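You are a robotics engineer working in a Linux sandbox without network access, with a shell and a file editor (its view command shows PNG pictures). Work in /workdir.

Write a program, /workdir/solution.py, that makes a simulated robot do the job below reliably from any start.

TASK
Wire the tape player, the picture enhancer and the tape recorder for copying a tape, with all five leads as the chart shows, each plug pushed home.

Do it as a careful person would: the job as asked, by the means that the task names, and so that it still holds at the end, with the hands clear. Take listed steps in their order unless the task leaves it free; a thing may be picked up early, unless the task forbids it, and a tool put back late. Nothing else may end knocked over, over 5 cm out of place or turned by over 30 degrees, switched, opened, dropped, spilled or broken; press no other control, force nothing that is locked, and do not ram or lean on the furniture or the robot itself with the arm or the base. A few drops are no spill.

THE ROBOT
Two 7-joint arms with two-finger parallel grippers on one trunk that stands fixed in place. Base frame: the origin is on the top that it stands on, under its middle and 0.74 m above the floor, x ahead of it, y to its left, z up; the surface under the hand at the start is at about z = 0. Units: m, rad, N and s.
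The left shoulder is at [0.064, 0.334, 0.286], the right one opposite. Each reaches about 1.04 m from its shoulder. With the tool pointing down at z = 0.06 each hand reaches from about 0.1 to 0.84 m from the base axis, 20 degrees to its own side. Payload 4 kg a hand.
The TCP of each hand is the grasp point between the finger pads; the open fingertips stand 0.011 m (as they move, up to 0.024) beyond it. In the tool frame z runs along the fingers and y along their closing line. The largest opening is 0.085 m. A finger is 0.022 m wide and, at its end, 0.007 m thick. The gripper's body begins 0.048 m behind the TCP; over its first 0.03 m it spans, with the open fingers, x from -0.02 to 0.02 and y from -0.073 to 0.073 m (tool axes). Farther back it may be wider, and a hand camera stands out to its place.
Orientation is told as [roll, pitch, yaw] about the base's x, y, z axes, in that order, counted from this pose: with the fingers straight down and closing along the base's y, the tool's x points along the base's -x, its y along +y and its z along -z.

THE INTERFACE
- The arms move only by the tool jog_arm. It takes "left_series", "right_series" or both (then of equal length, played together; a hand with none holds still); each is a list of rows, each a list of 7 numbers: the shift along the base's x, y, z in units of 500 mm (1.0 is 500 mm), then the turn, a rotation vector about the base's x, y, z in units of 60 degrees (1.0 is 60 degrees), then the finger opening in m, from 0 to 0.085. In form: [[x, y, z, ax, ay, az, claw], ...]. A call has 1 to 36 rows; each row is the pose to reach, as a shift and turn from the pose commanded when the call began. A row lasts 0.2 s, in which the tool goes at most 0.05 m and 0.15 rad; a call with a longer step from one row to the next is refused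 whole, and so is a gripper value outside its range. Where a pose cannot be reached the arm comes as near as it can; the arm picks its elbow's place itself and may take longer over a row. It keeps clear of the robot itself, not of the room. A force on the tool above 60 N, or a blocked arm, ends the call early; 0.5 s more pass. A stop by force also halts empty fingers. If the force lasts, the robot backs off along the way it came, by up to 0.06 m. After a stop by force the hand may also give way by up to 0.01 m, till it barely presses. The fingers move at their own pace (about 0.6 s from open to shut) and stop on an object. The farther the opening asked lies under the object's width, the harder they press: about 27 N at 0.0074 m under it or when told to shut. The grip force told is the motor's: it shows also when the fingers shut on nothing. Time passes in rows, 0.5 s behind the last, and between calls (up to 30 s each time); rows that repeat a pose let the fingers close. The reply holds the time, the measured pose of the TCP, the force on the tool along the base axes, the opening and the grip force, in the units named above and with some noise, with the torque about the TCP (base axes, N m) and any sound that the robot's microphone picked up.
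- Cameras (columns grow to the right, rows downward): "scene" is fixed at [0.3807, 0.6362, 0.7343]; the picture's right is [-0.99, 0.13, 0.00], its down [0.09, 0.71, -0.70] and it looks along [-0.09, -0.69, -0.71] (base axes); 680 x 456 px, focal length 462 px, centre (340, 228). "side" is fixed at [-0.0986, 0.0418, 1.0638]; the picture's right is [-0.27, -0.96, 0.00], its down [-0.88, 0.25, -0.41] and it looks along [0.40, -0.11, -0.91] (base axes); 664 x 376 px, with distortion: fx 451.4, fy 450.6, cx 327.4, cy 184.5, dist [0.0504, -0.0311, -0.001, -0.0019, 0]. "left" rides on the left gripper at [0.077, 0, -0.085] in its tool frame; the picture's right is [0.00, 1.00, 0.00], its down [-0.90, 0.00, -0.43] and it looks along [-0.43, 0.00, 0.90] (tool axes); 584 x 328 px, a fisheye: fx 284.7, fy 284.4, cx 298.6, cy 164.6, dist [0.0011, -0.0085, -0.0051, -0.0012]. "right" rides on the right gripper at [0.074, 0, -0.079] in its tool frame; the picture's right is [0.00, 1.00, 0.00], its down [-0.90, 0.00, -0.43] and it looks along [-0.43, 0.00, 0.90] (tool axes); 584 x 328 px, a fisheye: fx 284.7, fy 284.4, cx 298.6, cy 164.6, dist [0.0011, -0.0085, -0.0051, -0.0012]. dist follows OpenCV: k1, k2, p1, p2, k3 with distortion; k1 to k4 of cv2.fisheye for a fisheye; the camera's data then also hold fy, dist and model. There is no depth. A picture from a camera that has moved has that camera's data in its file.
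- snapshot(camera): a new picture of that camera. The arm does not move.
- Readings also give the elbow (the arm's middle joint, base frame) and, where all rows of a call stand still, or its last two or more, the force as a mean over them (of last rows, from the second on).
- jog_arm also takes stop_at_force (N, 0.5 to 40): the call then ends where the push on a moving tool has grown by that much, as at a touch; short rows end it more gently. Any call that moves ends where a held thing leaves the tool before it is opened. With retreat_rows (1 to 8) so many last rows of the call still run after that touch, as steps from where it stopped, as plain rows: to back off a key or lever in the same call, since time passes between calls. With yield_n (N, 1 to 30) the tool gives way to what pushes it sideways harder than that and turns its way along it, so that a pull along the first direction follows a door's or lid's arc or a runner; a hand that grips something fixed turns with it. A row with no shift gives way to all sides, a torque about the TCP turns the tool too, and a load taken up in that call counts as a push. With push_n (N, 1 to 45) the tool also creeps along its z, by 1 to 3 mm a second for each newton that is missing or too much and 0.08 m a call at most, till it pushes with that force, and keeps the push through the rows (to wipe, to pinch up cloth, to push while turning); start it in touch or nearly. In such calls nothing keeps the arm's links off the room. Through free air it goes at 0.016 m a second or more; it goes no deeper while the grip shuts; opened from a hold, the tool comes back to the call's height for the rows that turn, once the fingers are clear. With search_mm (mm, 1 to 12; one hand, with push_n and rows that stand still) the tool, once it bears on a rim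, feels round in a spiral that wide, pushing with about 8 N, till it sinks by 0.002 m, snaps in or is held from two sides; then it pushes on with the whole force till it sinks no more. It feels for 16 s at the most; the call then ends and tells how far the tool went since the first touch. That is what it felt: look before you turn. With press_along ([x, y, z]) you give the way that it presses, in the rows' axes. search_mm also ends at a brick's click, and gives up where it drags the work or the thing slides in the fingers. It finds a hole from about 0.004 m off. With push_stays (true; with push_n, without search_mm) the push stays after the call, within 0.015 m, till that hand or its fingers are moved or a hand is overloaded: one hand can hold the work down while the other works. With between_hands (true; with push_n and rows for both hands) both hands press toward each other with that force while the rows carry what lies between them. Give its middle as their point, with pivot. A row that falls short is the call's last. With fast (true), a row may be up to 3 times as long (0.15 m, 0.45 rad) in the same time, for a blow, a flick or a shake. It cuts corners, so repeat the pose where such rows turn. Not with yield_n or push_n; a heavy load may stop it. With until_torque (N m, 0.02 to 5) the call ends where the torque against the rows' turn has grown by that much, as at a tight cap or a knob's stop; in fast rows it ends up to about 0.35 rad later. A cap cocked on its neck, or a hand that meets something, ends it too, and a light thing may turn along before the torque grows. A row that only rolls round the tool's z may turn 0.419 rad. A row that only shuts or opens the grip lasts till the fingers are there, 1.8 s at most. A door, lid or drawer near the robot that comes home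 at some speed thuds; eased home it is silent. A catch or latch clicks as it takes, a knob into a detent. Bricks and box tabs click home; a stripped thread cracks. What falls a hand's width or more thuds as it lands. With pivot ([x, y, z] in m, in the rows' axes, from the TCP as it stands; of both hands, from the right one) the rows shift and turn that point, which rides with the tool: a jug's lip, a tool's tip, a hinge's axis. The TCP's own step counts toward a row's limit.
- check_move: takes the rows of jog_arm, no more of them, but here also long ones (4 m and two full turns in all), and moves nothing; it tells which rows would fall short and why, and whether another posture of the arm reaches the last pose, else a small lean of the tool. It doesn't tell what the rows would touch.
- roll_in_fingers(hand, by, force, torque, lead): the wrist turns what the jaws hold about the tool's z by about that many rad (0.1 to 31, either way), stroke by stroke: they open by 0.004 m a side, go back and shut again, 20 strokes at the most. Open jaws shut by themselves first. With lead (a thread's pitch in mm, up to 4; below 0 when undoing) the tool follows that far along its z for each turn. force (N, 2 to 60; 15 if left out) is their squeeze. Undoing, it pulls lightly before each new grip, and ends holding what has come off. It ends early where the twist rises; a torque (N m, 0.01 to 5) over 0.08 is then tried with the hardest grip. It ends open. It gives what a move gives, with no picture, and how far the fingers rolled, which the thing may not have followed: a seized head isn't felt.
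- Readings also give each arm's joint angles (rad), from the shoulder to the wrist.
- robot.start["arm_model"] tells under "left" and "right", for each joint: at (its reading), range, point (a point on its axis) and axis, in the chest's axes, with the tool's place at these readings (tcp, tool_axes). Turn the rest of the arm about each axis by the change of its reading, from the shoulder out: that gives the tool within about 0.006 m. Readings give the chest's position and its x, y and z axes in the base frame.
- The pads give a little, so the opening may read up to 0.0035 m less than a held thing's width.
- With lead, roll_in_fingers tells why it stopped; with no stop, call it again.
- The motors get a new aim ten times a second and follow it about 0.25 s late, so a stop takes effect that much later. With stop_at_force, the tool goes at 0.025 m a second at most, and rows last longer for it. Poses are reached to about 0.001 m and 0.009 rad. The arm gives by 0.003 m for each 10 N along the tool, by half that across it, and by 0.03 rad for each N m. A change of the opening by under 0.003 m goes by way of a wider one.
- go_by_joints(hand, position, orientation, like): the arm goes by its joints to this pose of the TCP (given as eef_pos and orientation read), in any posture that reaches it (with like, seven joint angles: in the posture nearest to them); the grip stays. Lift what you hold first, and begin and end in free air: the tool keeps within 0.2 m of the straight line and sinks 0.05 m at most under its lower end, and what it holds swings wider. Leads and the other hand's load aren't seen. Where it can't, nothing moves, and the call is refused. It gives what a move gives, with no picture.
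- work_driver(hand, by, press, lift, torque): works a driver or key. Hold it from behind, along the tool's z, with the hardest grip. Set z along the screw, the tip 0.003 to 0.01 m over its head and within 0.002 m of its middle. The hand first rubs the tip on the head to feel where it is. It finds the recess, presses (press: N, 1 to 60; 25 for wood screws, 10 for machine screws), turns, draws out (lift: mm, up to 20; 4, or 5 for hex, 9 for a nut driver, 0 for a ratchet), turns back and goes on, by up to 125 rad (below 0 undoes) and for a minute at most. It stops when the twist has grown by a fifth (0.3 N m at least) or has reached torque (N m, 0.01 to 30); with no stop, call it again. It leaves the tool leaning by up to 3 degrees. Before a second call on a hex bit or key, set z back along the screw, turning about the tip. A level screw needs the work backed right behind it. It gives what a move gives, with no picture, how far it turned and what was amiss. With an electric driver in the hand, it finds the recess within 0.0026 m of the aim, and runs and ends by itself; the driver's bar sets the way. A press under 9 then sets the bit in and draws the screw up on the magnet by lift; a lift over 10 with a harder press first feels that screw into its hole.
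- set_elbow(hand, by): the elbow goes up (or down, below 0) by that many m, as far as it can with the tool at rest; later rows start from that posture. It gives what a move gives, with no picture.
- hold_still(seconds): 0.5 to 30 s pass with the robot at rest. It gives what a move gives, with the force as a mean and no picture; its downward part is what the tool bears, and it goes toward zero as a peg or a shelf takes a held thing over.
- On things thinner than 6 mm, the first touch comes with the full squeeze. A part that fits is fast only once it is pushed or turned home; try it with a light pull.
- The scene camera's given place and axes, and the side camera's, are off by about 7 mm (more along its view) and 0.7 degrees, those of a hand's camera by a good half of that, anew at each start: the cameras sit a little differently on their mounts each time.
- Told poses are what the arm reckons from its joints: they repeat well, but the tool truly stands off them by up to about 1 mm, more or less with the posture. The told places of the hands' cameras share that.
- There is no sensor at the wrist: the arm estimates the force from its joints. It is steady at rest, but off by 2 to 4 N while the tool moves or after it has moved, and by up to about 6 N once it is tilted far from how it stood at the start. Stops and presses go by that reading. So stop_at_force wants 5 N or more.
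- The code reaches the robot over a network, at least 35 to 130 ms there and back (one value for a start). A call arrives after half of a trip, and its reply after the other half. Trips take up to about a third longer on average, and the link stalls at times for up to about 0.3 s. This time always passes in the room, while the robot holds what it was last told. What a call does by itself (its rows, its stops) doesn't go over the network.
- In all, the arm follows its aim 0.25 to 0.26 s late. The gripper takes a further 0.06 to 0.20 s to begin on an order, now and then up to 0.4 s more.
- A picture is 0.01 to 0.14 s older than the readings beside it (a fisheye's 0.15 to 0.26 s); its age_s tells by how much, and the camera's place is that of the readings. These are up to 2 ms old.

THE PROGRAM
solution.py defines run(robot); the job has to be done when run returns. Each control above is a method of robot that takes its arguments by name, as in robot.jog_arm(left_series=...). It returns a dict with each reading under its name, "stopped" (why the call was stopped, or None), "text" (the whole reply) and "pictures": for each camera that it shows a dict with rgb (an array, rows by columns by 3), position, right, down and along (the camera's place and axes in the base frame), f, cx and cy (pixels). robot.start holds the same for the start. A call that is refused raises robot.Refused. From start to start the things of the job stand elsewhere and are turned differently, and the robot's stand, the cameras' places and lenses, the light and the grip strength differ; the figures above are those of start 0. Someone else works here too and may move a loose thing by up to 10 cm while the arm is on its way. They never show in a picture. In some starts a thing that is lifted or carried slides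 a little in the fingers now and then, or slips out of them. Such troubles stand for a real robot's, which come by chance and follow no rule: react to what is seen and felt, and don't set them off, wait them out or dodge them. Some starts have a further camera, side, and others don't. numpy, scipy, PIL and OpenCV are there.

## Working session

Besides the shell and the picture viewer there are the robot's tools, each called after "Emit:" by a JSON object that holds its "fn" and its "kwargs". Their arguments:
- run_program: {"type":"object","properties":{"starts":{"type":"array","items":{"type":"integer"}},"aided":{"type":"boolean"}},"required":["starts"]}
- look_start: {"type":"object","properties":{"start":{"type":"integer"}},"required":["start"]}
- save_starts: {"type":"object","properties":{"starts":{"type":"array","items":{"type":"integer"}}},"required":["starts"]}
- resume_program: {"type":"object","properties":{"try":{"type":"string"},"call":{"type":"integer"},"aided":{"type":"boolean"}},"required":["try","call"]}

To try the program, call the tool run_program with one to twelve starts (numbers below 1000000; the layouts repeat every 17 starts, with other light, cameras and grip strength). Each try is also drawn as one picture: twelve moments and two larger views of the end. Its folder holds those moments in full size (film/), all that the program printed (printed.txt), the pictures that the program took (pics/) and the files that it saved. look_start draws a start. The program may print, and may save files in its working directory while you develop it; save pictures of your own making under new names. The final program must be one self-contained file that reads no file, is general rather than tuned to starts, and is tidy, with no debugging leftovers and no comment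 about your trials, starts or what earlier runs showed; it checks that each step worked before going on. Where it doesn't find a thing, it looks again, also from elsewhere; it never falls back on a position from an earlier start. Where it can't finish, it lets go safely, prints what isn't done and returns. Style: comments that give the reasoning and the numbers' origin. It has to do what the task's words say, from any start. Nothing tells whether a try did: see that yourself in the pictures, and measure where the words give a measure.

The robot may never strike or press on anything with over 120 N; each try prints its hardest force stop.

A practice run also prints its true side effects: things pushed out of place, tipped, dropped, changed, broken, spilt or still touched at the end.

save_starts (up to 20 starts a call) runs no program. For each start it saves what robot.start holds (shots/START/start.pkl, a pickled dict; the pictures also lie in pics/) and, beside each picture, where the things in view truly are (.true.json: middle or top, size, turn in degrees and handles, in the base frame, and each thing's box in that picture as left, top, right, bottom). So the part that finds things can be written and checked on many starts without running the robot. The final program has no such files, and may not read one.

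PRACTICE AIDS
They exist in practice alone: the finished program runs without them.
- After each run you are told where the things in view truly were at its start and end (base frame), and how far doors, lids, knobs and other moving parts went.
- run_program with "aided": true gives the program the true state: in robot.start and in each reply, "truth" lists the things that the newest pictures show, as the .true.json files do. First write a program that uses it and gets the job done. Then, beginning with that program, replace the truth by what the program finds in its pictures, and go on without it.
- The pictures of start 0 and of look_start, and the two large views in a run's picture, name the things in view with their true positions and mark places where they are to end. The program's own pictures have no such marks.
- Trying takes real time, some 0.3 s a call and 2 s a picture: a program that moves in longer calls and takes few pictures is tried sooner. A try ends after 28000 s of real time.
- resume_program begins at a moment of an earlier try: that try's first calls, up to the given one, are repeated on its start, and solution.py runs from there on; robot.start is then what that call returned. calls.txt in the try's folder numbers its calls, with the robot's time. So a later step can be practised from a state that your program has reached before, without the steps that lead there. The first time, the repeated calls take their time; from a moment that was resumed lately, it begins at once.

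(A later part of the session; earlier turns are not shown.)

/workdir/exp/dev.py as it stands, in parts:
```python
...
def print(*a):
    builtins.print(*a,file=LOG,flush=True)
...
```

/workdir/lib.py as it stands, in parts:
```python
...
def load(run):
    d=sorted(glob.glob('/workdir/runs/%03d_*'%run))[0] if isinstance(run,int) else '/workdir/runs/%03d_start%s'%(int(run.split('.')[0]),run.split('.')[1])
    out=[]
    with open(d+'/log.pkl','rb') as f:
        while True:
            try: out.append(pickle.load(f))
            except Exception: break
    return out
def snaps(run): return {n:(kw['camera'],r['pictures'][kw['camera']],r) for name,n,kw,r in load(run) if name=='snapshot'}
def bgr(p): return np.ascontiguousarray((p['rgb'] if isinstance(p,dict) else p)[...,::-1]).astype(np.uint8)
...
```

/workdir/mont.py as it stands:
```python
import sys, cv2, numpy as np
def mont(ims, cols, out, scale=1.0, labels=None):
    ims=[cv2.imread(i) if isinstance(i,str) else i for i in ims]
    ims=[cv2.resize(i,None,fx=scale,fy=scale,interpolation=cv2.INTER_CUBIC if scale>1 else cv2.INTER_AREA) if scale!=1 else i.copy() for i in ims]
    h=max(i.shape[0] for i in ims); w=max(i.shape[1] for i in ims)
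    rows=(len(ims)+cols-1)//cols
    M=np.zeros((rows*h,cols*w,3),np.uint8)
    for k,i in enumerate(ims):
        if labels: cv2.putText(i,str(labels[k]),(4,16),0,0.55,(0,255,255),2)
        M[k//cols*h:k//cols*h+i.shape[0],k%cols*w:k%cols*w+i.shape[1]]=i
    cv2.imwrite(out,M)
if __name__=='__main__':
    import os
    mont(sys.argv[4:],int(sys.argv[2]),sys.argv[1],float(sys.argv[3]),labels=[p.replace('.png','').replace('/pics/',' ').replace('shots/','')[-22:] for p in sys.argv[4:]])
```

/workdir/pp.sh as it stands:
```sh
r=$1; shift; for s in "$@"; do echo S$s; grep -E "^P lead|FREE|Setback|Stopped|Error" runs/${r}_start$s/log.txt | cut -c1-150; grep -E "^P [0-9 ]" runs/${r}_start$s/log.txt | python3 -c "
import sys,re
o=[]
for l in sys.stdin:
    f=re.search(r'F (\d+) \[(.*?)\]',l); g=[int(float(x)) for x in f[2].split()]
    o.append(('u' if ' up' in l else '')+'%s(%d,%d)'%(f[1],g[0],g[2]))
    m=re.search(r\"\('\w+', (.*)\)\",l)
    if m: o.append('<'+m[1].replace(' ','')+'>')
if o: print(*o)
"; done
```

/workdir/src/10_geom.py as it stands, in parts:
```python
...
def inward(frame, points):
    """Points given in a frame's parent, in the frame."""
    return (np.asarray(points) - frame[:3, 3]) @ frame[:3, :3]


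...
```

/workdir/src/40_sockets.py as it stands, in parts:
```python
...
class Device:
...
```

Emit:
{"fn": "run_program", "kwargs": {"starts": [0,17,34,51,16,33,50,67], "aided": true}}

```text
start 0: the program ran to its end; ended at 116 s after 90 calls; force stops 0; side effects: none; picture: runs/017_start0/film.png
truly, at the start (base frame, m): yellow lead middle [0.275, 0.15, 0.002]; yellow plug middle [0.28, 0.322, 0.007], turned 2.0 degrees; yellow plug middle [0.271, -0.022, 0.007], turned 3.0 degrees; green lead middle [0.323, -0.346, 0.002]; green plug middle [0.272, -0.182, 0.007], turned -168.0 degrees; green plug middle [0.374, -0.51, 0.007], turned 22.0 degrees; white lead middle [0.183, -0.064, 0.002]; white plug middle [0.169, 0.261, 0.006], turned -179.0 degrees; white plug middle [0.196, -0.389, 0.006], turned -7.0 degrees; red lead middle [0.197, -0.066, 0.003]; red plug middle [0.224, 0.264, 0.007], turned 58.0 degrees; red plug middle [0.165, -0.395, 0.007], turned -7.0 degrees; blue lead middle [0.15, -0.168, 0.003]; blue plug middle [0.09, 0.23, 0.006], turned 8.0 degrees; blue plug middle [0.204, -0.567, 0.006], turned -173.0 degrees; wiring chart middle [0.578, -0.094, 0.186], turned -88.0 degrees
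truly, at the end (base frame, m): yellow lead middle [0.275, 0.15, 0.002]; yellow plug middle [0.28, 0.322, 0.007], turned 2.0 degrees; yellow plug middle [0.271, -0.022, 0.007], turned 3.0 degrees; green lead middle [0.323, -0.478, 0.002]; green plug middle [0.309, -0.328, 0.007], turned 29.0 degrees; green plug middle [0.213, -0.577, 0.007], turned 99.0 degrees; white lead middle [0.183, -0.064, 0.002]; white plug middle [0.169, 0.261, 0.006], turned -179.0 degrees; white plug middle [0.196, -0.389, 0.006], turned -7.0 degrees; red lead middle [0.197, -0.066, 0.003]; red plug middle [0.224, 0.264, 0.007], turned 8.0 degrees; red plug middle [0.165, -0.395, 0.007], turned -7.0 degrees; blue lead middle [0.149, -0.168, 0.003]; blue plug middle [0.091, 0.23, 0.007], turned 11.0 degrees; blue plug middle [0.176, -0.566, 0.006], turned 168.0 degrees
seated 0 tries [0, 0, 0, 0, 0, 0, 0, 0, 0, 0] wall 267

start 17: the program ran to its end; ended at 339 s after 260 calls; force stops 0; side effects: none; picture: runs/017_start17/film.png
truly, at the start (base frame, m): yellow lead middle [0.275, 0.15, 0.002]; yellow plug middle [0.28, 0.322, 0.007], turned 2.0 degrees; yellow plug middle [0.271, -0.022, 0.007], turned 3.0 degrees; green lead middle [0.323, -0.346, 0.002]; green plug middle [0.272, -0.182, 0.007], turned -168.0 degrees; green plug middle [0.374, -0.51, 0.007], turned 22.0 degrees; white lead middle [0.183, -0.064, 0.002]; white plug middle [0.169, 0.261, 0.006], turned -179.0 degrees; white plug middle [0.196, -0.389, 0.006], turned -7.0 degrees; red lead middle [0.197, -0.066, 0.003]; red plug middle [0.224, 0.264, 0.007], turned 58.0 degrees; red plug middle [0.165, -0.395, 0.007], turned -7.0 degrees; blue lead middle [0.15, -0.168, 0.003]; blue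 plug middle [0.09, 0.23, 0.006], turned 8.0 degrees; blue plug middle [0.204, -0.567, 0.006], turned -173.0 degrees; wiring chart middle [0.578, -0.094, 0.186], turned -88.0 degrees
truly, at the end (base frame, m): yellow lead middle [0.275, 0.15, 0.002]; yellow plug middle [0.28, 0.322, 0.007], turned 2.0 degrees; yellow plug middle [0.271, -0.022, 0.007], turned 3.0 degrees; green lead middle [0.319, -0.428, 0.002]; green plug middle [0.3, -0.278, 0.007], turned 20.0 degrees; green plug middle [0.215, -0.505, 0.007], turned 95.0 degrees; white lead middle [0.183, -0.064, 0.002]; white plug middle [0.169, 0.261, 0.006], turned -179.0 degrees; white plug middle [0.196, -0.389, 0.006], turned -7.0 degrees; red lead middle [0.197, -0.066, 0.003]; red plug middle [0.224, 0.264, 0.007], turned 13.0 degrees; red plug middle [0.165, -0.395, 0.007], turned -7.0 degrees; blue lead middle [0.148, -0.168, 0.003]; blue plug middle [0.091, 0.23, 0.007], turned 14.0 degrees; blue plug middle [0.195, -0.568, 0.007], turned -175.0 degrees
seated 0 tries [0, 0, 0, 0, 0, 0, 0, 0, 0, 0] wall 729

start 34: the program ran to its end; ended at 117 s after 94 calls; force stops 0; side effects: none; picture: runs/017_start34/film.png
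truly, at the start (base frame, m): yellow lead middle [0.275, 0.15, 0.002]; yellow plug middle [0.28, 0.322, 0.007], turned 2.0 degrees; yellow plug middle [0.271, -0.022, 0.007], turned 3.0 degrees; green lead middle [0.323, -0.346, 0.002]; green plug middle [0.272, -0.182, 0.007], turned -168.0 degrees; green plug middle [0.374, -0.51, 0.007], turned 22.0 degrees; white lead middle [0.183, -0.064, 0.002]; white plug middle [0.169, 0.261, 0.006], turned -179.0 degrees; white plug middle [0.196, -0.389, 0.006], turned -7.0 degrees; red lead middle [0.197, -0.066, 0.003]; red plug middle [0.224, 0.264, 0.007], turned 58.0 degrees; red plug middle [0.165, -0.395, 0.007], turned -7.0 degrees; blue lead middle [0.15, -0.168, 0.003]; blue plug middle [0.09, 0.23, 0.006], turned 8.0 degrees; blue plug middle [0.204, -0.567, 0.006], turned -173.0 degrees; wiring chart middle [0.578, -0.094, 0.186], turned -88.0 degrees
truly, at the end (base frame, m): yellow lead middle [0.275, 0.15, 0.002]; yellow plug middle [0.28, 0.322, 0.007], turned 2.0 degrees; yellow plug middle [0.271, -0.022, 0.007], turned 3.0 degrees; green lead middle [0.324, -0.482, 0.002]; green plug middle [0.312, -0.335, 0.007], turned 28.0 degrees; green plug middle [0.208, -0.57, 0.007], turned 91.0 degrees; white lead middle [0.183, -0.064, 0.002]; white plug middle [0.169, 0.261, 0.006], turned -179.0 degrees; white plug middle [0.196, -0.389, 0.006], turned -7.0 degrees; red lead middle [0.197, -0.066, 0.003]; red plug middle [0.224, 0.264, 0.007], turned 8.0 degrees; red plug middle [0.165, -0.395, 0.007], turned -7.0 degrees; blue lead middle [0.149, -0.168, 0.003]; blue plug middle [0.091, 0.23, 0.007], turned 11.0 degrees; blue plug middle [0.171, -0.566, 0.006], turned 166.0 degrees
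seated 0 tries [0, 0, 0, 0, 0, 0, 0, 0, 0, 0] wall 274

start 51: the program ran to its end; ended at 224 s after 167 calls; force stops 0; side effects: none; picture: runs/017_start51/film.png
truly, at the start (base frame, m): yellow lead middle [0.276, 0.15, 0.002]; yellow plug middle [0.28, 0.322, 0.007], turned 2.0 degrees; yellow plug middle [0.271, -0.022, 0.007], turned 3.0 degrees; green lead middle [0.322, -0.346, 0.002]; green plug middle [0.272, -0.182, 0.007], turned -169.0 degrees; green plug middle [0.374, -0.51, 0.007], turned 22.0 degrees; white lead middle [0.183, -0.064, 0.002]; white plug middle [0.169, 0.26, 0.006], turned -180.0 degrees; white plug middle [0.196, -0.389, 0.006], turned -7.0 degrees; red lead middle [0.197, -0.066, 0.003]; red plug middle [0.224, 0.264, 0.007], turned 58.0 degrees; red plug middle [0.165, -0.395, 0.007], turned -7.0 degrees; blue lead middle [0.15, -0.168, 0.003]; blue plug middle [0.09, 0.23, 0.006], turned 8.0 degrees; blue plug middle [0.203, -0.567, 0.006], turned -173.0 degrees; wiring chart middle [0.578, -0.094, 0.186], turned -88.0 degrees
truly, at the end (base frame, m): yellow lead middle [0.276, 0.15, 0.002]; yellow plug middle [0.28, 0.322, 0.007], turned 2.0 degrees; yellow plug middle [0.271, -0.022, 0.007], turned 3.0 degrees; green lead middle [0.333, -0.48, 0.002]; green plug middle [0.325, -0.342, 0.007], turned 33.0 degrees; green plug middle [0.208, -0.547, 0.007], turned 85.0 degrees; white lead middle [0.183, -0.064, 0.002]; white plug middle [0.169, 0.26, 0.006], turned -180.0 degrees; white plug middle [0.196, -0.389, 0.006], turned -7.0 degrees; red lead middle [0.197, -0.066, 0.003]; red plug middle [0.224, 0.264, 0.007], turned 8.0 degrees; red plug middle [0.165, -0.395, 0.007], turned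 -7.0 degrees; blue lead middle [0.147, -0.169, 0.003]; blue plug middle [0.091, 0.23, 0.007], turned 12.0 degrees; blue plug middle [0.162, -0.567, 0.007], turned 167.0 degrees
seated 0 tries [0, 0, 0, 0, 0, 0, 0, 0, 0, 0] wall 447

start 16: the program ran to its end; ended at 215 s after 142 calls; force stops 0; side effects: none; picture: runs/017_start16/film.png
truly, at the start (base frame, m): yellow lead middle [0.362, 0.202, 0.002]; yellow plug middle [0.372, 0.374, 0.007], turned 0.0 degrees; yellow plug middle [0.353, 0.031, 0.007], turned 2.0 degrees; green lead middle [0.36, -0.263, 0.002]; green plug middle [0.376, -0.092, 0.007], turned 0.0 degrees; green plug middle [0.344, -0.434, 0.007], turned -2.0 degrees; white lead middle [0.421, 0.119, 0.002]; white plug middle [0.448, 0.45, 0.007], turned 174.0 degrees; white plug middle [0.394, -0.211, 0.006], turned -3.0 degrees; red lead middle [0.249, 0.045, 0.002]; red plug middle [0.296, 0.372, 0.006], turned -11.0 degrees; red plug middle [0.192, -0.278, 0.007], turned 173.0 degrees; blue lead middle [0.238, -0.08, 0.003]; blue plug middle [0.219, 0.312, 0.007], turned 160.0 degrees; blue plug middle [0.299, -0.472, 0.006], turned 6.0 degrees; tape recorder middle [0.517, -0.256, 0.038], turned -89.0 degrees
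truly, at the end (base frame, m): yellow lead middle [0.381, 0.17, 0.002]; yellow plug middle [0.405, 0.34, 0.007], turned 1.0 degrees; yellow plug middle [0.348, 0.003, 0.007], turned -11.0 degrees; green lead middle [0.36, -0.263, 0.002]; green plug middle [0.376, -0.092, 0.007], turned 0.0 degrees; green plug middle [0.344, -0.434, 0.007], turned -2.0 degrees; white lead middle [0.427, 0.12, 0.002]; white plug middle [0.363, 0.386, 0.007], turned -116.0 degrees; white plug middle [0.394, -0.205, 0.007], turned -2.0 degrees; red lead middle [0.249, 0.047, 0.002]; red plug middle [0.291, 0.374, 0.006], turned -1.0 degrees; red plug middle [0.192, -0.278, 0.007], turned 166.0 degrees; blue lead middle [0.238, -0.08, 0.003]; blue plug middle [0.219, 0.312, 0.007], turned 4.0 degrees; blue plug middle [0.299, -0.472, 0.007], turned 7.0 degrees
seated 0 tries [0, 0, 0, 0, 0, 0, 0, 0, 0, 0] wall 506

start 33: the program ran to its end; ended at 251 s after 203 calls; force stops 0; side effects: none; picture: runs/017_start33/film.png
truly, at the start (base frame, m): yellow lead middle [0.362, 0.202, 0.002]; yellow plug middle [0.372, 0.374, 0.007], turned 0.0 degrees; yellow plug middle [0.353, 0.031, 0.007], turned 2.0 degrees; green lead middle [0.36, -0.263, 0.002]; green plug middle [0.376, -0.092, 0.007], turned 0.0 degrees; green plug middle [0.344, -0.434, 0.007], turned -2.0 degrees; white lead middle [0.421, 0.119, 0.002]; white plug middle [0.448, 0.449, 0.007], turned 174.0 degrees; white plug middle [0.394, -0.211, 0.006], turned -3.0 degrees; red lead middle [0.249, 0.045, 0.002]; red plug middle [0.296, 0.372, 0.006], turned -11.0 degrees; red plug middle [0.192, -0.278, 0.007], turned 173.0 degrees; blue lead middle [0.238, -0.08, 0.003]; blue plug middle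 [0.219, 0.312, 0.007], turned 160.0 degrees; blue plug middle [0.299, -0.472, 0.006], turned 6.0 degrees; tape player middle [0.512, 0.223, 0.038], turned -89.0 degrees
truly, at the end (base frame, m): yellow lead middle [0.375, 0.176, 0.002]; yellow plug middle [0.328, 0.33, 0.007], turned 45.0 degrees; yellow plug middle [0.35, 0.01, 0.007], turned 1.0 degrees; green lead middle [0.36, -0.263, 0.002]; green plug middle [0.376, -0.092, 0.007], turned 0.0 degrees; green plug middle [0.344, -0.434, 0.007], turned -2.0 degrees; white lead middle [0.435, 0.123, 0.002]; white plug middle [0.359, 0.353, 0.008], turned 69.0 degrees; white plug middle [0.394, -0.198, 0.007], turned 172.0 degrees; red lead middle [0.249, 0.044, 0.002]; red plug middle [0.275, 0.369, 0.007], turned 17.0 degrees; red plug middle [0.192, -0.279, 0.007], turned 139.0 degrees; blue lead middle [0.238, -0.08, 0.003]; blue plug middle [0.219, 0.312, 0.007], turned 16.0 degrees; blue plug middle [0.299, -0.473, 0.007], turned 7.0 degrees
seated 0 tries [0, 0, 0, 0, 0, 0, 0, 0, 0, 0] wall 651

start 50: the program ran to its end; ended at 163 s after 123 calls; force stops 0; side effects: none; picture: runs/017_start50/film.png
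truly, at the start (base frame, m): yellow lead middle [0.362, 0.202, 0.002]; yellow plug middle [0.372, 0.374, 0.007], turned 0.0 degrees; yellow plug middle [0.353, 0.031, 0.007], turned 2.0 degrees; green lead middle [0.36, -0.263, 0.002]; green plug middle [0.376, -0.092, 0.007], turned 0.0 degrees; green plug middle [0.344, -0.434, 0.007], turned -2.0 degrees; white lead middle [0.421, 0.119, 0.002]; white plug middle [0.448, 0.45, 0.007], turned 174.0 degrees; white plug middle [0.394, -0.211, 0.006], turned -3.0 degrees; red lead middle [0.249, 0.045, 0.002]; red plug middle [0.296, 0.372, 0.006], turned -11.0 degrees; red plug middle [0.192, -0.278, 0.007], turned 173.0 degrees; blue lead middle [0.238, -0.08, 0.003]; blue plug middle [0.219, 0.312, 0.007], turned 160.0 degrees; blue plug middle [0.299, -0.472, 0.006], turned 6.0 degrees; tape recorder middle [0.517, -0.256, 0.038], turned -89.0 degrees
truly, at the end (base frame, m): yellow lead middle [0.367, 0.188, 0.002]; yellow plug middle [0.334, 0.351, 0.007], turned 38.0 degrees; yellow plug middle [0.351, 0.018, 0.007], turned 169.0 degrees; green lead middle [0.36, -0.263, 0.002]; green plug middle [0.376, -0.092, 0.007], turned 0.0 degrees; green plug middle [0.344, -0.434, 0.007], turned -2.0 degrees; white lead middle [0.396, 0.116, 0.002]; white plug middle [0.288, 0.4, 0.006], turned -124.0 degrees; white plug middle [0.393, -0.211, 0.007], turned -2.0 degrees; red lead middle [0.238, 0.048, 0.004]; red plug middle [0.265, 0.377, 0.007], turned -8.0 degrees; red plug middle [0.172, -0.276, 0.007], turned 173.0 degrees; blue lead middle [0.238, -0.08, 0.003]; blue plug middle [0.219, 0.312, 0.007], turned 0.0 degrees; blue plug middle [0.299, -0.472, 0.007], turned 7.0 degrees
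seated 0 tries [0, 0, 0, 0, 0, 0, 0, 0, 0, 0] wall 405

start 67: the program ran to its end; ended at 259 s after 179 calls; force stops 0; side effects: none; picture: runs/017_start67/film.png
truly, at the start (base frame, m): yellow lead middle [0.362, 0.202, 0.002]; yellow plug middle [0.372, 0.374, 0.007], turned 0.0 degrees; yellow plug middle [0.353, 0.031, 0.007], turned 2.0 degrees; green lead middle [0.36, -0.263, 0.002]; green plug middle [0.376, -0.092, 0.007], turned 0.0 degrees; green plug middle [0.344, -0.434, 0.007], turned -2.0 degrees; white lead middle [0.421, 0.119, 0.002]; white plug middle [0.448, 0.45, 0.007], turned 174.0 degrees; white plug middle [0.394, -0.211, 0.006], turned -3.0 degrees; red lead middle [0.249, 0.045, 0.002]; red plug middle [0.296, 0.372, 0.006], turned -11.0 degrees; red plug middle [0.192, -0.278, 0.007], turned 173.0 degrees; blue lead middle [0.238, -0.08, 0.003]; blue plug middle [0.219, 0.312, 0.007], turned 160.0 degrees; blue plug middle [0.299, -0.472, 0.006], turned 6.0 degrees; tape recorder middle [0.517, -0.256, 0.038], turned -89.0 degrees
truly, at the end (base frame, m): yellow lead middle [0.361, 0.185, 0.007]; yellow plug middle [0.342, 0.348, 0.007], turned 23.0 degrees; yellow plug middle [0.299, 0.033, 0.007], turned 140.0 degrees; green lead middle [0.267, -0.219, 0.002]; green plug middle [0.179, -0.072, 0.007], turned 38.0 degrees; green plug middle [0.336, -0.375, 0.007], turned 41.0 degrees; white lead middle [0.314, 0.125, 0.002]; white plug middle [0.323, 0.393, 0.007], turned -140.0 degrees; white plug middle [0.212, -0.102, 0.007], turned 41.0 degrees; red lead middle [0.202, 0.045, 0.002]; red plug middle [0.287, 0.362, 0.007], turned 3.0 degrees; red plug middle [0.191, -0.277, 0.007], turned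 21.0 degrees; blue lead middle [0.213, -0.083, 0.003]; blue plug middle [0.219, 0.307, 0.007], turned 64.0 degrees; blue plug middle [0.298, -0.47, 0.007], turned 10.0 degrees
seated 0 tries [0, 0, 0, 0, 0, 0, 0, 0, 0, 0] wall 632
```

```bash
cd /workdir && ./pp.sh 017 0 17 16 50 67 | cut -c1-2300
```

```text
S0
P lead green recorder
 FREE right roll 0 lean 0 skew 0 rev 0 st 0.013 side -137 to [ 0.191 -0.598  0.012] cost 2.34 brace [ 0.3052 -0.39    0.0688]
2(0,0) 2(1,0) 3(1,0) 4(1,0) 5(1,0) 6(1,-1) 7(1,-1) 9(1,-1) u9(1,-2) u9(0,-3) <[0.411,-0.34,0.039],-87.0,1> u9(-2,-4) u9(-4,-4) u9(-5,-5) u9(-6,-5) u9(-7,-6) u9(-8,-7) 10(-6,-8) u10(-7,-7) 12(-7,-7) u12(-8,-8) <[0.412,-0.341,0.039],-86.0,1> u12(-9,-7) 14(-9,-7) u14(-10,-8) 17(-10,-7) u8(-10,-8) 11(-10,-8) 15(-10,-8) 18(-10,-8) u17(-11,-8) 16(-11,-8) <[0.414,-0.342,0.039],-85.0,1> 17(-11,-8) u5(-13,-9) 13(-13,-9) 16(-13,-9) 13(-13,-9) 13(-13,-9) 16(-13,-9) 15(-14,-9) 16(-13,-9) 15(-13,-8) <[0.415,-0.342,0.039],-85.0,1> 15(-14,-8) 14(-14,-9) 17(-14,-9) 17(-14,-8) 19(-13,-9) u19(-15,-8) u14(-16,-8) 17(-16,-8) u15(-16,-9) 16(-16,-8) <[0.415,-0.343,0.039],-85.0,1> 19(-15,-8) 0(0,0) <[0.418,-0.343,0.038],-84.0,1>
S17
P lead green recorder
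 FREE right roll 0 lean 0 skew 0 rev 0 st 0.013 side -137 to [ 0.189 -0.596  0.012] cost 2.28 brace [ 0.3045 -0.3885  0.0688]
Setback the cable is still stuck
P lead green recorder
 FREE right roll 0 lean 25 skew 0 rev 0 st 0.050 side -153 to [ 0.144 -0.584  0.007] cost 0.42 brace [ 0.3181 -0.3968  0.0657]
Setback the cable is still stuck
P lead green recorder
 FREE right roll 0 lean 25 skew 0 rev 0 st 0.044 side -171 to [ 0.165 -0.511  0.007] cost 0.90 brace [ 0.3033 -0.3714  0.0688]
Setback the lead slipped from the fingers
3(0,0) 5(0,0) 4(0,0) 7(0,-1) 6(0,0) 8(0,0) u8(-2,-1) 8(-2,-1) u8(-3,-1) 11(-3,-1) <[0.41,-0.34,0.038],-87.0,1> u10(-4,-2) u10(-5,-4) u10(-7,-4) u11(-8,-7) u11(-9,-7) u11(-10,-9) u11(-11,-9) 12(-10,-8) u11(-10,-9) 16(-10,-9) <[0.412,-0.341,0.039],-86.0,1> u18(-11,-10) u17(-12,-10) u17(-13,-11) u17(-14,-12) u17(-16,-12) 13(-11,-8) 15(-12,-8) 21(-12,-7) u21(-14,-7) u16(-15,-7) <[0.416,-0.343,0.039],-84.0,1> 20(-15,-7) u21(-16,-7) u15(-18,-6) 18(-17,-6) u17(-19,-6) u17(-22,-6) u13(-24,-3) 15(-22,-7) 18(-22,-6) u18(-22,-6) <[0.417,-0.344,0.039],-84.0,1> u14(-23,-6) 19(-23,-6) u14(-23,-7) 18(-23,-6) u12(-22,-5) 14(-23,-5) 15(-22,-5) 17(-23,-4) 16(-22,-6) 20(-23,-5) <[0.419,-0.345,0.039],-83.0,1> u21(-24,-4) u19(-25,-3) u10(1,-1) 19(1,-1) u19(0,0) u19(-2,0) u19(-4,0) u19(-5,0) u20(-6,1) u20(-7,1) <[0.419,-0.345,0.038],-83.0,1> u20(-9,1) 3(0,0) 7(0,0) 11(0,0) u11(-2,-2) u11(-4,-1) u11(-5,-1) u11(-4,-2) u11(-4,-2) u11(-1,1) u11(1,-2) <[0.419,-0.345,0.038],-83.0,1> u10(1,-1) u11(0,-2) u11(-2,-1) 17(-2,-2) u19(-4,-1) u19(-6,-1) u19(-7,-1) u19(-8,-1) u19(-10,-1) u19(-13,0) <[0.419,-0.345,0.038],-83.0,1> 25(-13,0) u26(-14,0) u25(-15,0) u26(-16,0) u26(-17,1) u26(-18,1) u26(-19,1) 32(-19,1) u32(-21,1) u32(-23,1) <[0.418,-0.346,0.038],-83.0,1> u32(-25,1) u31(-26,1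) u31(-27,2) u31(-29,2) u31(-30,2) u32(-31,2) u31(-32,2) u31(-34,3) u3(-2,-2) 7(-1,-2) <[0.418,-0.346,0.038],-83.0,1> 14(-1,-2) 19(-2,-2) 26(-4,0) 28(-7,0) 32(-8,0) u32(-9,0) u32(-11,0) u32(-12,0) 2(0,0) 4(0,0) 6(1,0) 4(1,0) 4(0,0) 6(0,0) 14(0,0) u14(0,0) u14(-2,-3) u14(-4,-3) <[0.41,-0.35,0.038],-86.0,1> u14(-5,-4) u14(-5,-6) u15(-6,-6) u15(-8,-7) u14(-8,-8) u14(-9,-9) u14(-10,-10) u13(-12,-10) u13(-12,-11) 0(0,0) <[0.411,-0.351,0.038],-85.0,1>
S16
P lead white player
 FREE left roll 0 lean 25 skew 0 rev 0 st 0.013 side 161 to [0.222 0.411 0.012] cost 2.12 brace [0.4037 0.2605 0.0688]
Setback the lead slipped from the fingers
P lead white player
 FREE left roll 0 lean 25 skew 0 rev 0 st 0.013 side 172 to [0.22  0.382 0.011] cost 0.91 brace [0.4351 0.2614 0.0657]
Setback the left arm has no room for the carry
P lead white player
 FREE left roll 0 lean 25 skew 0 rev 0 st 0.013 side 172 to [0.221 0.384 0.012] cost 1.01 brace [0.4341 0.2636 0.0657]
Setback the left arm has no room for the carry
1(0,0) 2(0,0) 2(0,0) 2(0,0) 2(0,0) 2(-1,-1) 2(-1,-1) 2(-1,-1) 4(0,-1) 4(0,-1) <[0.512,0.224,0.038],-89.0,1> 6(-1,-1) 7(0,-2) 7(0,-2) 7(1,-1) 8(2,-1) 8(2,-2) 8(2,-2) u9(0,-3) u9(-1,-4) u9(-2,-4) <[0.513,0.224,0.038],-89.0,1> u9(-5,-5) u9(-5,-7) u9(-7,-7) u9(-8,-7) u9(-10,-8) 10(-10,-8) u10(-11,-9) 12(-11,-9) u12(-13,-10) 13(-13,-10) <[0.513,0.224,0.039],-89.0,1> u14(-13,-10) u13(-14,-10) 15(-14,-11) u15(-16,-10) 15(-16,-10) 17(-16,-10) u17(-18,-10) u16(-19,-11) 16(-19,-10) 21(-19,-10) <[0.514,0.224,0.041],-89.0,2> u21(-21,-9) u21(-23,-8) u21(-22,-8) u21(-24,-7) u21(-24,-7) u21(-24,-8) u20(-27,-7) u20(-27,-7) u20(-29,-5) u20(-29,-5) <[0.518,0.226,0.043],-90.0,4> u3(4,-2) 0(0,0) <[0.536,0.225,0.039],-93.0,1>
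S50
P lead white player
 FREE left roll 0 lean 25 skew 0 rev 0 st 0.013 side 161 to [0.225 0.411 0.012] cost 2.12 brace [0.4062 0.2612 0.0688]
Setback the cable is still stuck
P lead white player
3(0,0) 3(0,-1) 3(1,-1) 3(1,-1) 2(1,-1) 2(1,-2) 1(1,-2) 3(2,-3) 3(1,-2) 4(1,-2) <[0.512,0.224,0.038],-89.0,1> 4(2,-2) 3(2,-3) 7(2,-2) 4(2,-2) 3(2,-2) 9(2,-2) u7(1,-4) 9(1,-3) u10(0,-4) u9(-3,-5) <[0.513,0.224,0.038],-89.0,1> u10(-4,-6) u10(-6,-5) u10(-6,-8) u10(-7,-9) u11(-8,-9) u9(-10,-11) 8(-9,-10) 11(-9,-11) u12(-11,-12) u11(-11,-12) <[0.514,0.225,0.039],-89.0,1> 11(-12,-12) 13(-12,-12) 15(-12,-13) u2(-5,-7) 3(-1,-7) 5(-2,-7) 4(-2,-8) 10(-2,-8) 12(-2,-7) 17(-1,-8) <[0.524,0.226,0.038],-92.0,1> u18(-4,-7) u18(-6,-5) u18(-6,-6) u18(-9,-5) u18(-11,-3) u19(-13,-4) u19(-15,-3) u19(-15,-3) u17(-9,-7) u17(-11,-5) <[0.531,0.226,0.038],-94.0,0> u17(-13,-5) u18(-10,-5) u18(-13,-4) u17(-12,-5) u17(-15,-3) u18(-7,-6) u17(-10,-5) u18(-11,-5) u18(-13,-4) u18(-12,-5) <[0.542,0.226,0.038],-96.0,0> u17(-12,-5) u17(-12,-4) 22(-12,-4) 0(0,0)
S67
P lead white player
 FREE left roll 0 lean 25 skew 0 rev 0 st 0.013 side 141 to [0.228 0.5   0.012] cost 2.12 brace [0.4051 0.291  0.0657]
Setback the robot refused: it found no way there; nothing moved
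P lead white player
 FREE left roll 0 lean 25 skew 0 rev 0 st 0.013 side 161 to [0.222 0.412 0.012] cost 2.17 brace [0.4034 0.262  0.0688]
Setback the cable is still stuck
P lead white player
 FREE right roll 0 lean 0 skew 0 rev 1 st 0.122 side -177 to [ 0.176 -0.021  0.007] cost 5.13 brace [0.404  0.0442 0.0507]
2(0,1) 2(0,0) 1(0,0) 3(0,0) 3(1,0) 2(1,0) 4(1,0) 5(1,0) 4(1,0) 5(1,0) <[0.512,0.224,0.038],-89.0,1> 7(2,-1) 5(2,-1) 6(1,-1) 7(2,-1) 9(2,-1) u8(1,-2) u8(-1,-2) u8(-2,-4) u8(-2,-5) u8(-4,-7) <[0.513,0.224,0.038],-89.0,1> 8(-4,-7) u8(-4,-8) u8(-5,-7) 11(-5,-8) u11(-8,-8) u11(-9,-9) u11(-11,-10) 12(-11,-10) 13(-10,-10) u13(-11,-11) <[0.513,0.225,0.039],-89.0,1> 13(-13,-11) u14(-13,-11) 15(-13,-10) u15(-15,-10) 16(-15,-10) u16(-17,-9) 18(-17,-9) u16(-16,-9) 18(-16,-9) u18(-17,-9) <[0.515,0.225,0.042],-89.0,3> u18(-19,-9) u18(-20,-8) u18(-21,-7) u18(-21,-8) u13(-3,-2) 17(-3,-2) 19(-3,-2) 1(1,0) 2(1,0) 2(0,0) 1(0,0) 0(0,0) 4(0,0) 4(0,0) 4(1,0) 4(1,0) 4(0,-1) 6(0,0) 4(-1,0) 3(0,-1) 5(-1,0) 3(0,0) 5(-1,0) 5(-1,0) 4(-1,0) 4(-1,0) 5(0,0) 4(0,0) 5(0,0) 4(0,0) 5(0,0) 4(0,-1) 3(0,0) 4(0,-1) 2(0,-1) 3(0,-1) 3(-1,-1) 3(-1,-2) 3(-1,-2) 3(-1,-2) 3(-1,-2) 2(0,-1) 2(0,-2) 2(0,-1) 0(0,0)
```

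```bash
cd /workdir && python3 - <<'E'
from lib import *
for run,h in (('17.16','left'),('17.50','left'),('17.67','left'),('17.17','right')):
    o=[]
    for name,n,kw,r in load(run):
        if name=='jog_arm' and h+'_series' in kw and r[h+'_finger_gap']<0.015 and len(kw[h+'_series'])==1 and r[h+'_eef_pos'][2]<0.04:
            o.append('#%d(%d %d %d|%d %d %d|%.0f)'%(n,*np.round(np.array(r[h+'_eef_pos'])*1000),*np.round(r[h+'_wrist_force']),r[h+'_finger_gap']*1000))
    print(run,*o[8:44:2 if run!='17.17' else 1],'\n')
E
ls runs/017_start16/film
```

```text
17.16 #32(393 432 27|3 -1 -2|13) #35(383 428 28|5 -2 -2|13) #37(373 422 27|5 -2 0|13) #39(363 416 27|5 -4 -1|13) #41(354 408 27|6 -4 -2|13) #53(346 400 27|10 -5 -1|13) #59(339 392 27|13 -5 -2|13) #62(332 384 28|16 -4 -1|13) #66(319 387 31|16 -9 5|13) 

17.50 #32(394 433 27|1 -2 1|13) #35(383 429 27|3 -2 -1|13) #37(373 423 27|6 -4 1|13) #39(364 416 27|3 -1 1|13) #42(355 409 27|7 -5 0|13) #53(347 402 27|10 -4 -1|13) #58(339 393 28|12 -6 1|13) #61(322 387 27|2 2 4|13) #63(310 390 29|2 -1 6|13) #65(298 392 32|4 -4 12|13) #92(286 396 34|7 -4 23|13) 

17.67 #44(392 434 27|5 -3 0|13) #47(381 429 27|7 -5 1|13) #49(371 422 27|7 -3 0|13) #51(361 416 27|9 -5 1|13) #61(352 408 27|11 -6 1|13) #66(345 400 27|14 -6 0|13) #71(337 392 28|17 -6 1|13) #75(329 385 28|20 -5 3|13) #85(309 390 32|8 -3 16|13) 

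17.17 #41(327 -516 24|4 7 -1|13) #43(322 -515 25|6 11 -2|13) #50(316 -518 24|3 9 -3|13) #51(312 -517 24|7 9 -2|13) #52(307 -517 25|12 14 -1|13) #56(301 -518 25|11 13 -2|13) #59(295 -523 25|10 11 0|13) #63(289 -529 24|9 8 2|13) #64(284 -531 25|11 10 1|13) #68(278 -535 25|13 9 -1|13) #70(274 -538 25|11 10 0|13) #72(266 -544 25|9 7 0|13) #73(261 -548 25|9 8 3|13) #74(256 -551 25|10 9 -2|13) #75(250 -556 25|10 8 3|13) #76(245 -558 25|14 10 0|13) #81(244 -557 25|11 12 -1|13) #145(279 -530 27|5 1 0|2) #146(277 -530 27|8 4 -2|2) #147(276 -528 27|12 7 0|2) #159(274 -527 27|18 8 0|2) #167(273 -527 27|25 14 2|2) #174(273 -528 28|30 18 1|2) #187(273 -527 28|8 5 -1|2) #189(271 -527 28|15 8 2|2) #190(269 -529 28|18 12 3|2) #191(265 -531 28|24 16 1|2) #192(262 -534 28|26 17 2|2) #193(257 -536 28|29 19 4|2) #230(252 -530 30|3 -4 8|4) #231(250 -526 30|3 -4 10|3) #232(248 -523 31|4 -4 12|2) #233(244 -518 31|5 -1 10|2) #234(242 -514 31|5 -4 8|2) #235(240 -511 30|9 -2 6|2) #236(233 -507 34|6 1 20|0) 

00_0s.png
01_23s.png
02_42s.png
03_57s.png
04_68s.png
05_81s.png
06_89s.png
07_107s.png
08_129s.png
09_155s.png
10_191s.png
11_215s.png
```

```bash
cd /workdir && python3 - <<'E'
from lib import *
S=snaps('17.16'); ns=[n for n in S if S[n][0]=='scene']
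ims=[]
for n in (ns[0],ns[3],ns[4],ns[5]):
    p=S[n][1]; d=np.array([0.45,0.30,0.03])-p['position']; u=p['cx']+p['f']*(d@p['right'])/(d@p['along']); v=p['cy']+p['f']*(d@p['down'])/(d@p['along'])
    ims.append(cv2.resize(cv2.getRectSubPix(bgr(p),(260,200),(u,v)),None,fx=3,fy=3,interpolation=cv2.INTER_CUBIC))
mont(ims,2,'tmp/a.png',1.0,labels=[str(n) for n in (ns[0],ns[3],ns[4],ns[5])])
E
```

```text
(no output)
```

View /workdir/tmp/a.png

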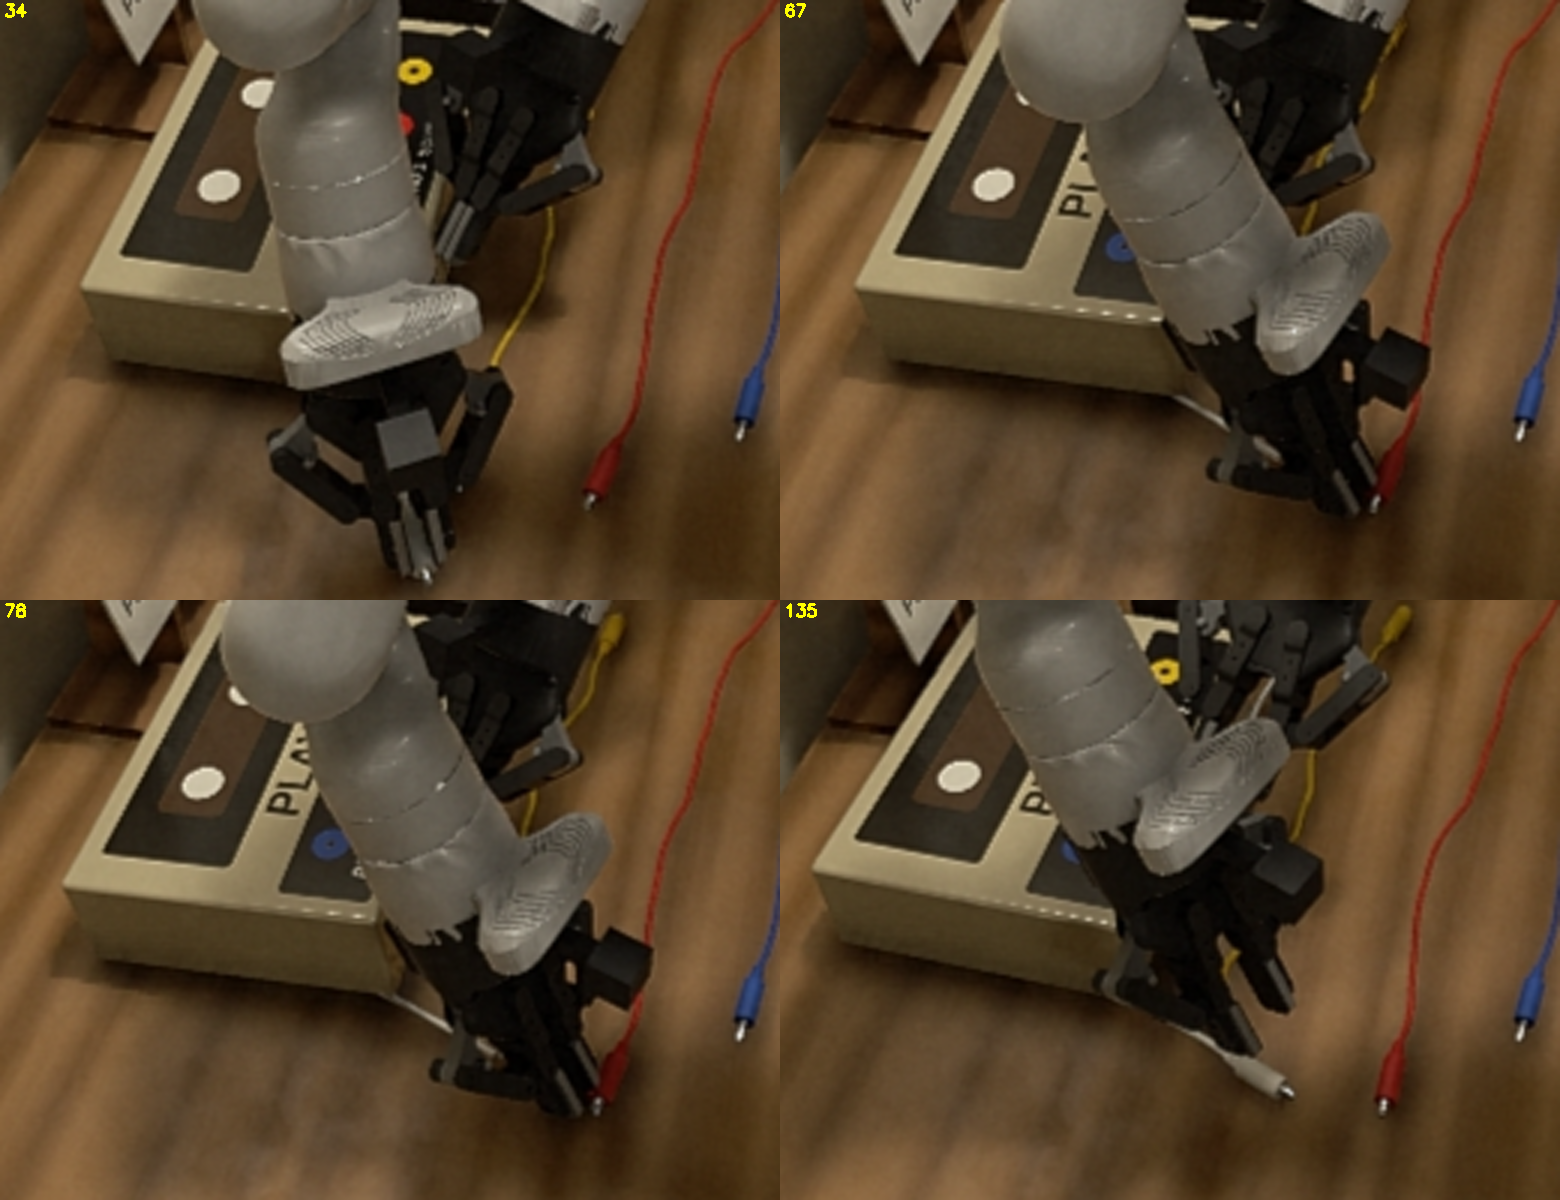

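```bash
cd /workdir && python3 - <<'E'
from lib import *
for run,col,dv in (('17.16','white','tape player'),('17.67','white','tape player'),('17.33','white','tape player'),('17.0','green','tape recorder'),('17.34','green','tape recorder'),('17.17','green','tape recorder'),('17.51','green','tape recorder')):
    o=[]
    for n,(c,p,r) in snaps(run).items():
        D=[t for t in r['truth'] if t['name']==dv]; L=[t for t in r['truth'] if t['name']==col+' lead']
        if D and L:
            d=Device('player',*D[0]['centre'][:2],np.radians(D[0]['yaw']+90)); l=inward(d.frame,L[0]['centre'])
            s='(d%d y%d z%d t%d)'%(1000*(l[0]+.095),1000*l[1],round(1000*l[2]),D[0]['tilt'])
            if not o or o[-1].split(':')[1]!=s: o.append('%d:%s'%(n,s))
    print(run,*o)
print([t for t in r['truth'] if t['name'] in (dv,col+' lead')])
E
```

```text
17.16 8:(d2 y-103 z2 t1) 34:(d0 y-104 z2 t1) 45:(d-4 y-105 z2 t1) 56:(d-4 y-106 z2 t1) 67:(d-4 y-106 z4 t2) 78:(d-3 y-106 z5 t4) 91:(d-7 y-110 z2 t1) 135:(d-8 y-110 z2 t1)
17.67 8:(d2 y-103 z2 t1) 46:(d0 y-104 z2 t1) 57:(d-3 y-105 z2 t1) 68:(d-3 y-107 z2 t1) 79:(d-4 y-107 z4 t3) 94:(d-22 y-118 z2 t0)
17.33 8:(d2 y-102 z2 t1) 34:(d-1 y-103 z2 t1) 42:(d0 y-103 z2 t1) 70:(d-3 y-104 z3 t1) 81:(d-2 y-105 z3 t1) 92:(d-3 y-106 z2 t1) 114:(d-1 y-107 z2 t1) 128:(d-7 y-104 z3 t1) 154:(d-8 y-105 z3 t1) 165:(d-11 y-94 z3 t1) 187:(d-12 y-94 z3 t1) 196:(d-19 y-96 z2 t0)
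17.0 8:(d7 y-1 z2 t1) 33:(d4 y-1 z2 t1) 55:(d7 y-23 z2 t1) 66:(d0 y-75 z3 t1) 77:(d-18 y-113 z3 t1) 82:(d-13 y-124 z2 t1)
17.34 8:(d7 y-1 z2 t1) 34:(d3 y-1 z2 t1) 45:(d4 y-2 z2 t1) 56:(d5 y-28 z2 t1) 67:(d3 y-61 z3 t1) 78:(d-14 y-105 z3 t1) 86:(d-18 y-126 z2 t1)
17.17 8:(d7 y-1 z2 t1) 33:(d5 y-1 z2 t1) 44:(d4 y0 z2 t1) 55:(d4 y-11 z2 t1) 66:(d4 y-32 z3 t1) 77:(d-2 y-70 z3 t1) 88:(d-3 y-70 z3 t1) 98:(d-2 y-71 z2 t1) 142:(d-2 y-70 z2 t1) 155:(d-3 y-70 z2 t1) 166:(d-4 y-69 z2 t1) 177:(d-3 y-69 z2 t1) 204:(d0 y-74 z3 t1) 240:(d-4 y-66 z3 t1) 253:(d-3 y-68 z2 t1)
17.51 8:(d6 y-1 z2 t1) 32:(d5 y-1 z2 t1) 43:(d4 y-1 z2 t1) 54:(d3 y-1 z2 t1) 65:(d3 y0 z2 t1) 85:(d0 y-13 z2 t1) 136:(d9 y-30 z2 t1) 147:(d-10 y-82 z3 t1) 159:(d-23 y-123 z2 t1)
[{'name': 'green lead', 'centre': [0.333, -0.48, 0.002], 'corners': [[0.23, -0.549, 0.006], [0.281, -0.548, 0.002], [0.383, -0.453, 0.002], [0.335, -0.361, 0.006]], 'top_z': 0.006}, {'name': 'tape recorder', 'centre': [0.433, -0.341, 0.038], 'size': [0.25, 0.19, 0.075], 'yaw': -82.0, 'tilt': 1, 'foot_top_z': [0.0, 0.077]}]
```

```bash
cd /workdir && cat > t8.py <<'E'
from lib import *
for run in sys.argv[1:]:
    col,dv=('white','tape player') if int(run.split('.')[1])%17==16 else ('white','tape recorder') if int(run.split('.')[1])%17==13 else ('green','tape recorder')
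    last=None; print(run)
    for n,(c,p,r) in snaps(run).items():
        D=[t for t in r['truth'] if t['name']==dv]; L=[t for t in r['truth'] if t['name']==col+' lead']
        if D and L:
            d=Device('player',*D[0]['centre'][:2],np.radians(D[0]['yaw']+90)); l=np.round(1000*(inward(d.frame,L[0]['corners'])+[.095,0,0])).astype(int)
            if last is None or l.shape!=last.shape or np.abs(l-last).max()>3: print('  ',n,'t',D[0]['tilt'],D[0]['foot_top_z'],'top',L[0]['top_z'],*['(d%d y%d z%d)'%tuple(x) for x in l]); last=l
E
python3 t8.py 17.16 17.67 17.50 17.0 17.17
```

```text
17.16
   8 t 1 [0.0, 0.077] top 0.006 (d-29 y-411 z6) (d-29 y-411 z6) (d33 y205 z6) (d33 y205 z6)
   34 t 1 [0.0, 0.077] top 0.007 (d-16 y192 z7) (d-29 y-411 z7) (d-29 y-411 z7) (d-16 y192 z7)
   45 t 1 [0.0, 0.077] top 0.007 (d-45 y173 z7) (d-30 y-412 z7) (d-30 y-412 z7) (d18 y121 z2)
   56 t 1 [0.0, 0.077] top 0.007 (d-53 y164 z7) (d-30 y-412 z7) (d-30 y-412 z7) (d24 y114 z2)
   67 t 2 [0.0, 0.082] top 0.008 (d-61 y154 z8) (d-31 y-411 z7) (d-31 y-411 z7) (d27 y111 z6)
   78 t 4 [-0.001, 0.087] top 0.011 (d-66 y148 z10) (d-28 y-411 z7) (d-28 y-411 z7) (d25 y112 z11)
   91 t 1 [0.0, 0.079] top 0.007 (d-65 y145 z7) (d-23 y-416 z7) (d-23 y-416 z7) (d19 y111 z2)
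17.67
   8 t 1 [0.0, 0.077] top 0.006 (d-29 y-411 z6) (d-29 y-411 z6) (d33 y205 z6) (d33 y205 z6)
   46 t 1 [0.0, 0.077] top 0.007 (d-18 y192 z7) (d-29 y-411 z7) (d-29 y-411 z7) (d-18 y192 z7)
   57 t 1 [0.0, 0.077] top 0.007 (d-38 y180 z7) (d-30 y-411 z7) (d-30 y-411 z7) (d19 y122 z2)
   68 t 1 [0.0, 0.078] top 0.007 (d-50 y167 z6) (d-30 y-412 z7) (d-30 y-412 z7) (d25 y114 z3)
   79 t 3 [-0.001, 0.084] top 0.008 (d-62 y151 z7) (d-32 y-412 z7) (d-32 y-412 z7) (d26 y111 z8)
   94 t 0 [0.0, 0.075] top 0.007 (d-113 y142 z7) (d-12 y-423 z7) (d-12 y-423 z7) (d-36 y106 z2)
17.50
   8 t 1 [0.0, 0.077] top 0.006 (d-29 y-411 z6) (d-29 y-411 z6) (d33 y205 z6) (d33 y205 z6)
   34 t 1 [0.0, 0.077] top 0.007 (d-17 y193 z7) (d-29 y-411 z7) (d-29 y-411 z7) (d-17 y193 z7)
   45 t 1 [0.0, 0.077] top 0.007 (d-45 y173 z7) (d-30 y-411 z7) (d-30 y-411 z7) (d18 y122 z2)
   56 t 1 [0.0, 0.079] top 0.007 (d-52 y166 z7) (d-31 y-412 z7) (d-31 y-412 z7) (d28 y111 z3)
   67 t 1 [0.0, 0.077] top 0.012 (d-122 y151 z12) (d-19 y-419 z7) (d-19 y-419 z7) (d-110 y142 z11)
   78 t 0 [0.0, 0.075] top 0.012 (d-135 y144 z12) (d-12 y-423 z7) (d-12 y-423 z7) (d-68 y109 z5)
   89 t 0 [0.0, 0.075] top 0.012 (d-150 y135 z12) (d-8 y-428 z7) (d-8 y-428 z7) (d-83 y102 z5)
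   104 t 0 [0.0, 0.075] top 0.007 (d-161 y132 z6) (d-2 y-430 z7) (d-2 y-430 z7) (d-93 y96 z2)
17.0
   8 t 1 [0.0, 0.077] top 0.006 (d-30 y145 z6) (d44 y-147 z6) (d44 y-147 z6) (d-30 y145 z6)
   33 t 1 [0.0, 0.077] top 0.007 (d-31 y145 z7) (d17 y-147 z6) (d20 y-144 z5) (d-31 y145 z7)
   44 t 1 [0.0, 0.077] top 0.007 (d-28 y144 z7) (d8 y-145 z6) (d11 y-141 z5) (d-28 y144 z7)
   55 t 1 [0.0, 0.077] top 0.007 (d-19 y121 z7) (d-24 y-153 z6) (d24 y-113 z2) (d-19 y121 z7)
   66 t 1 [0.0, 0.077] top 0.007 (d-76 y-189 z7) (d-71 y-186 z6) (d-5 y62 z6) (d-5 y62 z6)
   77 t 1 [0.0, 0.077] top 0.007 (d-116 y-212 z7) (d-116 y-212 z7) (d18 y-34 z2) (d-4 y13 z6)
   82 t 1 [0.0, 0.077] top 0.006 (d-112 y-210 z6) (d-70 y-204 z2) (d17 y-40 z2) (d-5 y6 z6)
17.17
   8 t 1 [0.0, 0.077] top 0.006 (d-30 y145 z6) (d44 y-147 z6) (d44 y-147 z6) (d-30 y145 z6)
   33 t 1 [0.0, 0.077] top 0.007 (d-30 y145 z7) (d18 y-147 z6) (d20 y-144 z5) (d-30 y145 z7)
   44 t 1 [0.0, 0.077] top 0.007 (d-28 y146 z7) (d7 y-144 z6) (d10 y-140 z5) (d-28 y146 z7)
   55 t 1 [0.0, 0.077] top 0.007 (d-24 y134 z7) (d-13 y-144 z6) (d24 y-114 z2) (d-24 y134 z7)
   66 t 1 [0.0, 0.077] top 0.007 (d-18 y110 z7) (d-34 y-155 z6) (d25 y-114 z2) (d-18 y110 z7)
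   77 t 1 [0.0, 0.077] top 0.007 (d-80 y-175 z6) (d-71 y-171 z5) (d-5 y66 z7) (d-5 y66 z7)
   98 t 1 [0.0, 0.077] top 0.006 (d-79 y-173 z6) (d-62 y-167 z3) (d-6 y66 z6) (d-6 y66 z6)
   142 t 1 [0.0, 0.077] top 0.006 (d-82 y-166 z6) (d-37 y-151 z2) (d-6 y66 z6) (d-6 y66 z6)
   155 t 1 [0.0, 0.077] top 0.007 (d-84 y-166 z4) (d-61 y-160 z2) (d-6 y66 z7) (d-6 y66 z7)
   177 t 1 [0.0, 0.077] top 0.006 (d-85 y-165 z4) (d-67 y-160 z2) (d-5 y66 z6) (d-5 y66 z6)
   188 t 1 [0.0, 0.077] top 0.006 (d-84 y-165 z4) (d-62 y-157 z2) (d-5 y65 z6) (d-5 y65 z6)
   204 t 1 [0.0, 0.077] top 0.006 (d-82 y-172 z6) (d-55 y-166 z4) (d-4 y61 z6) (d-4 y61 z6)
   240 t 1 [0.0, 0.077] top 0.006 (d-96 y-140 z5) (d21 y-116 z2) (d11 y22 z2) (d-4 y61 z6)
   253 t 1 [0.0, 0.077] top 0.007 (d-92 y-136 z7) (d-8 y-132 z2) (d14 y18 z2) (d-4 y62 z6)
```

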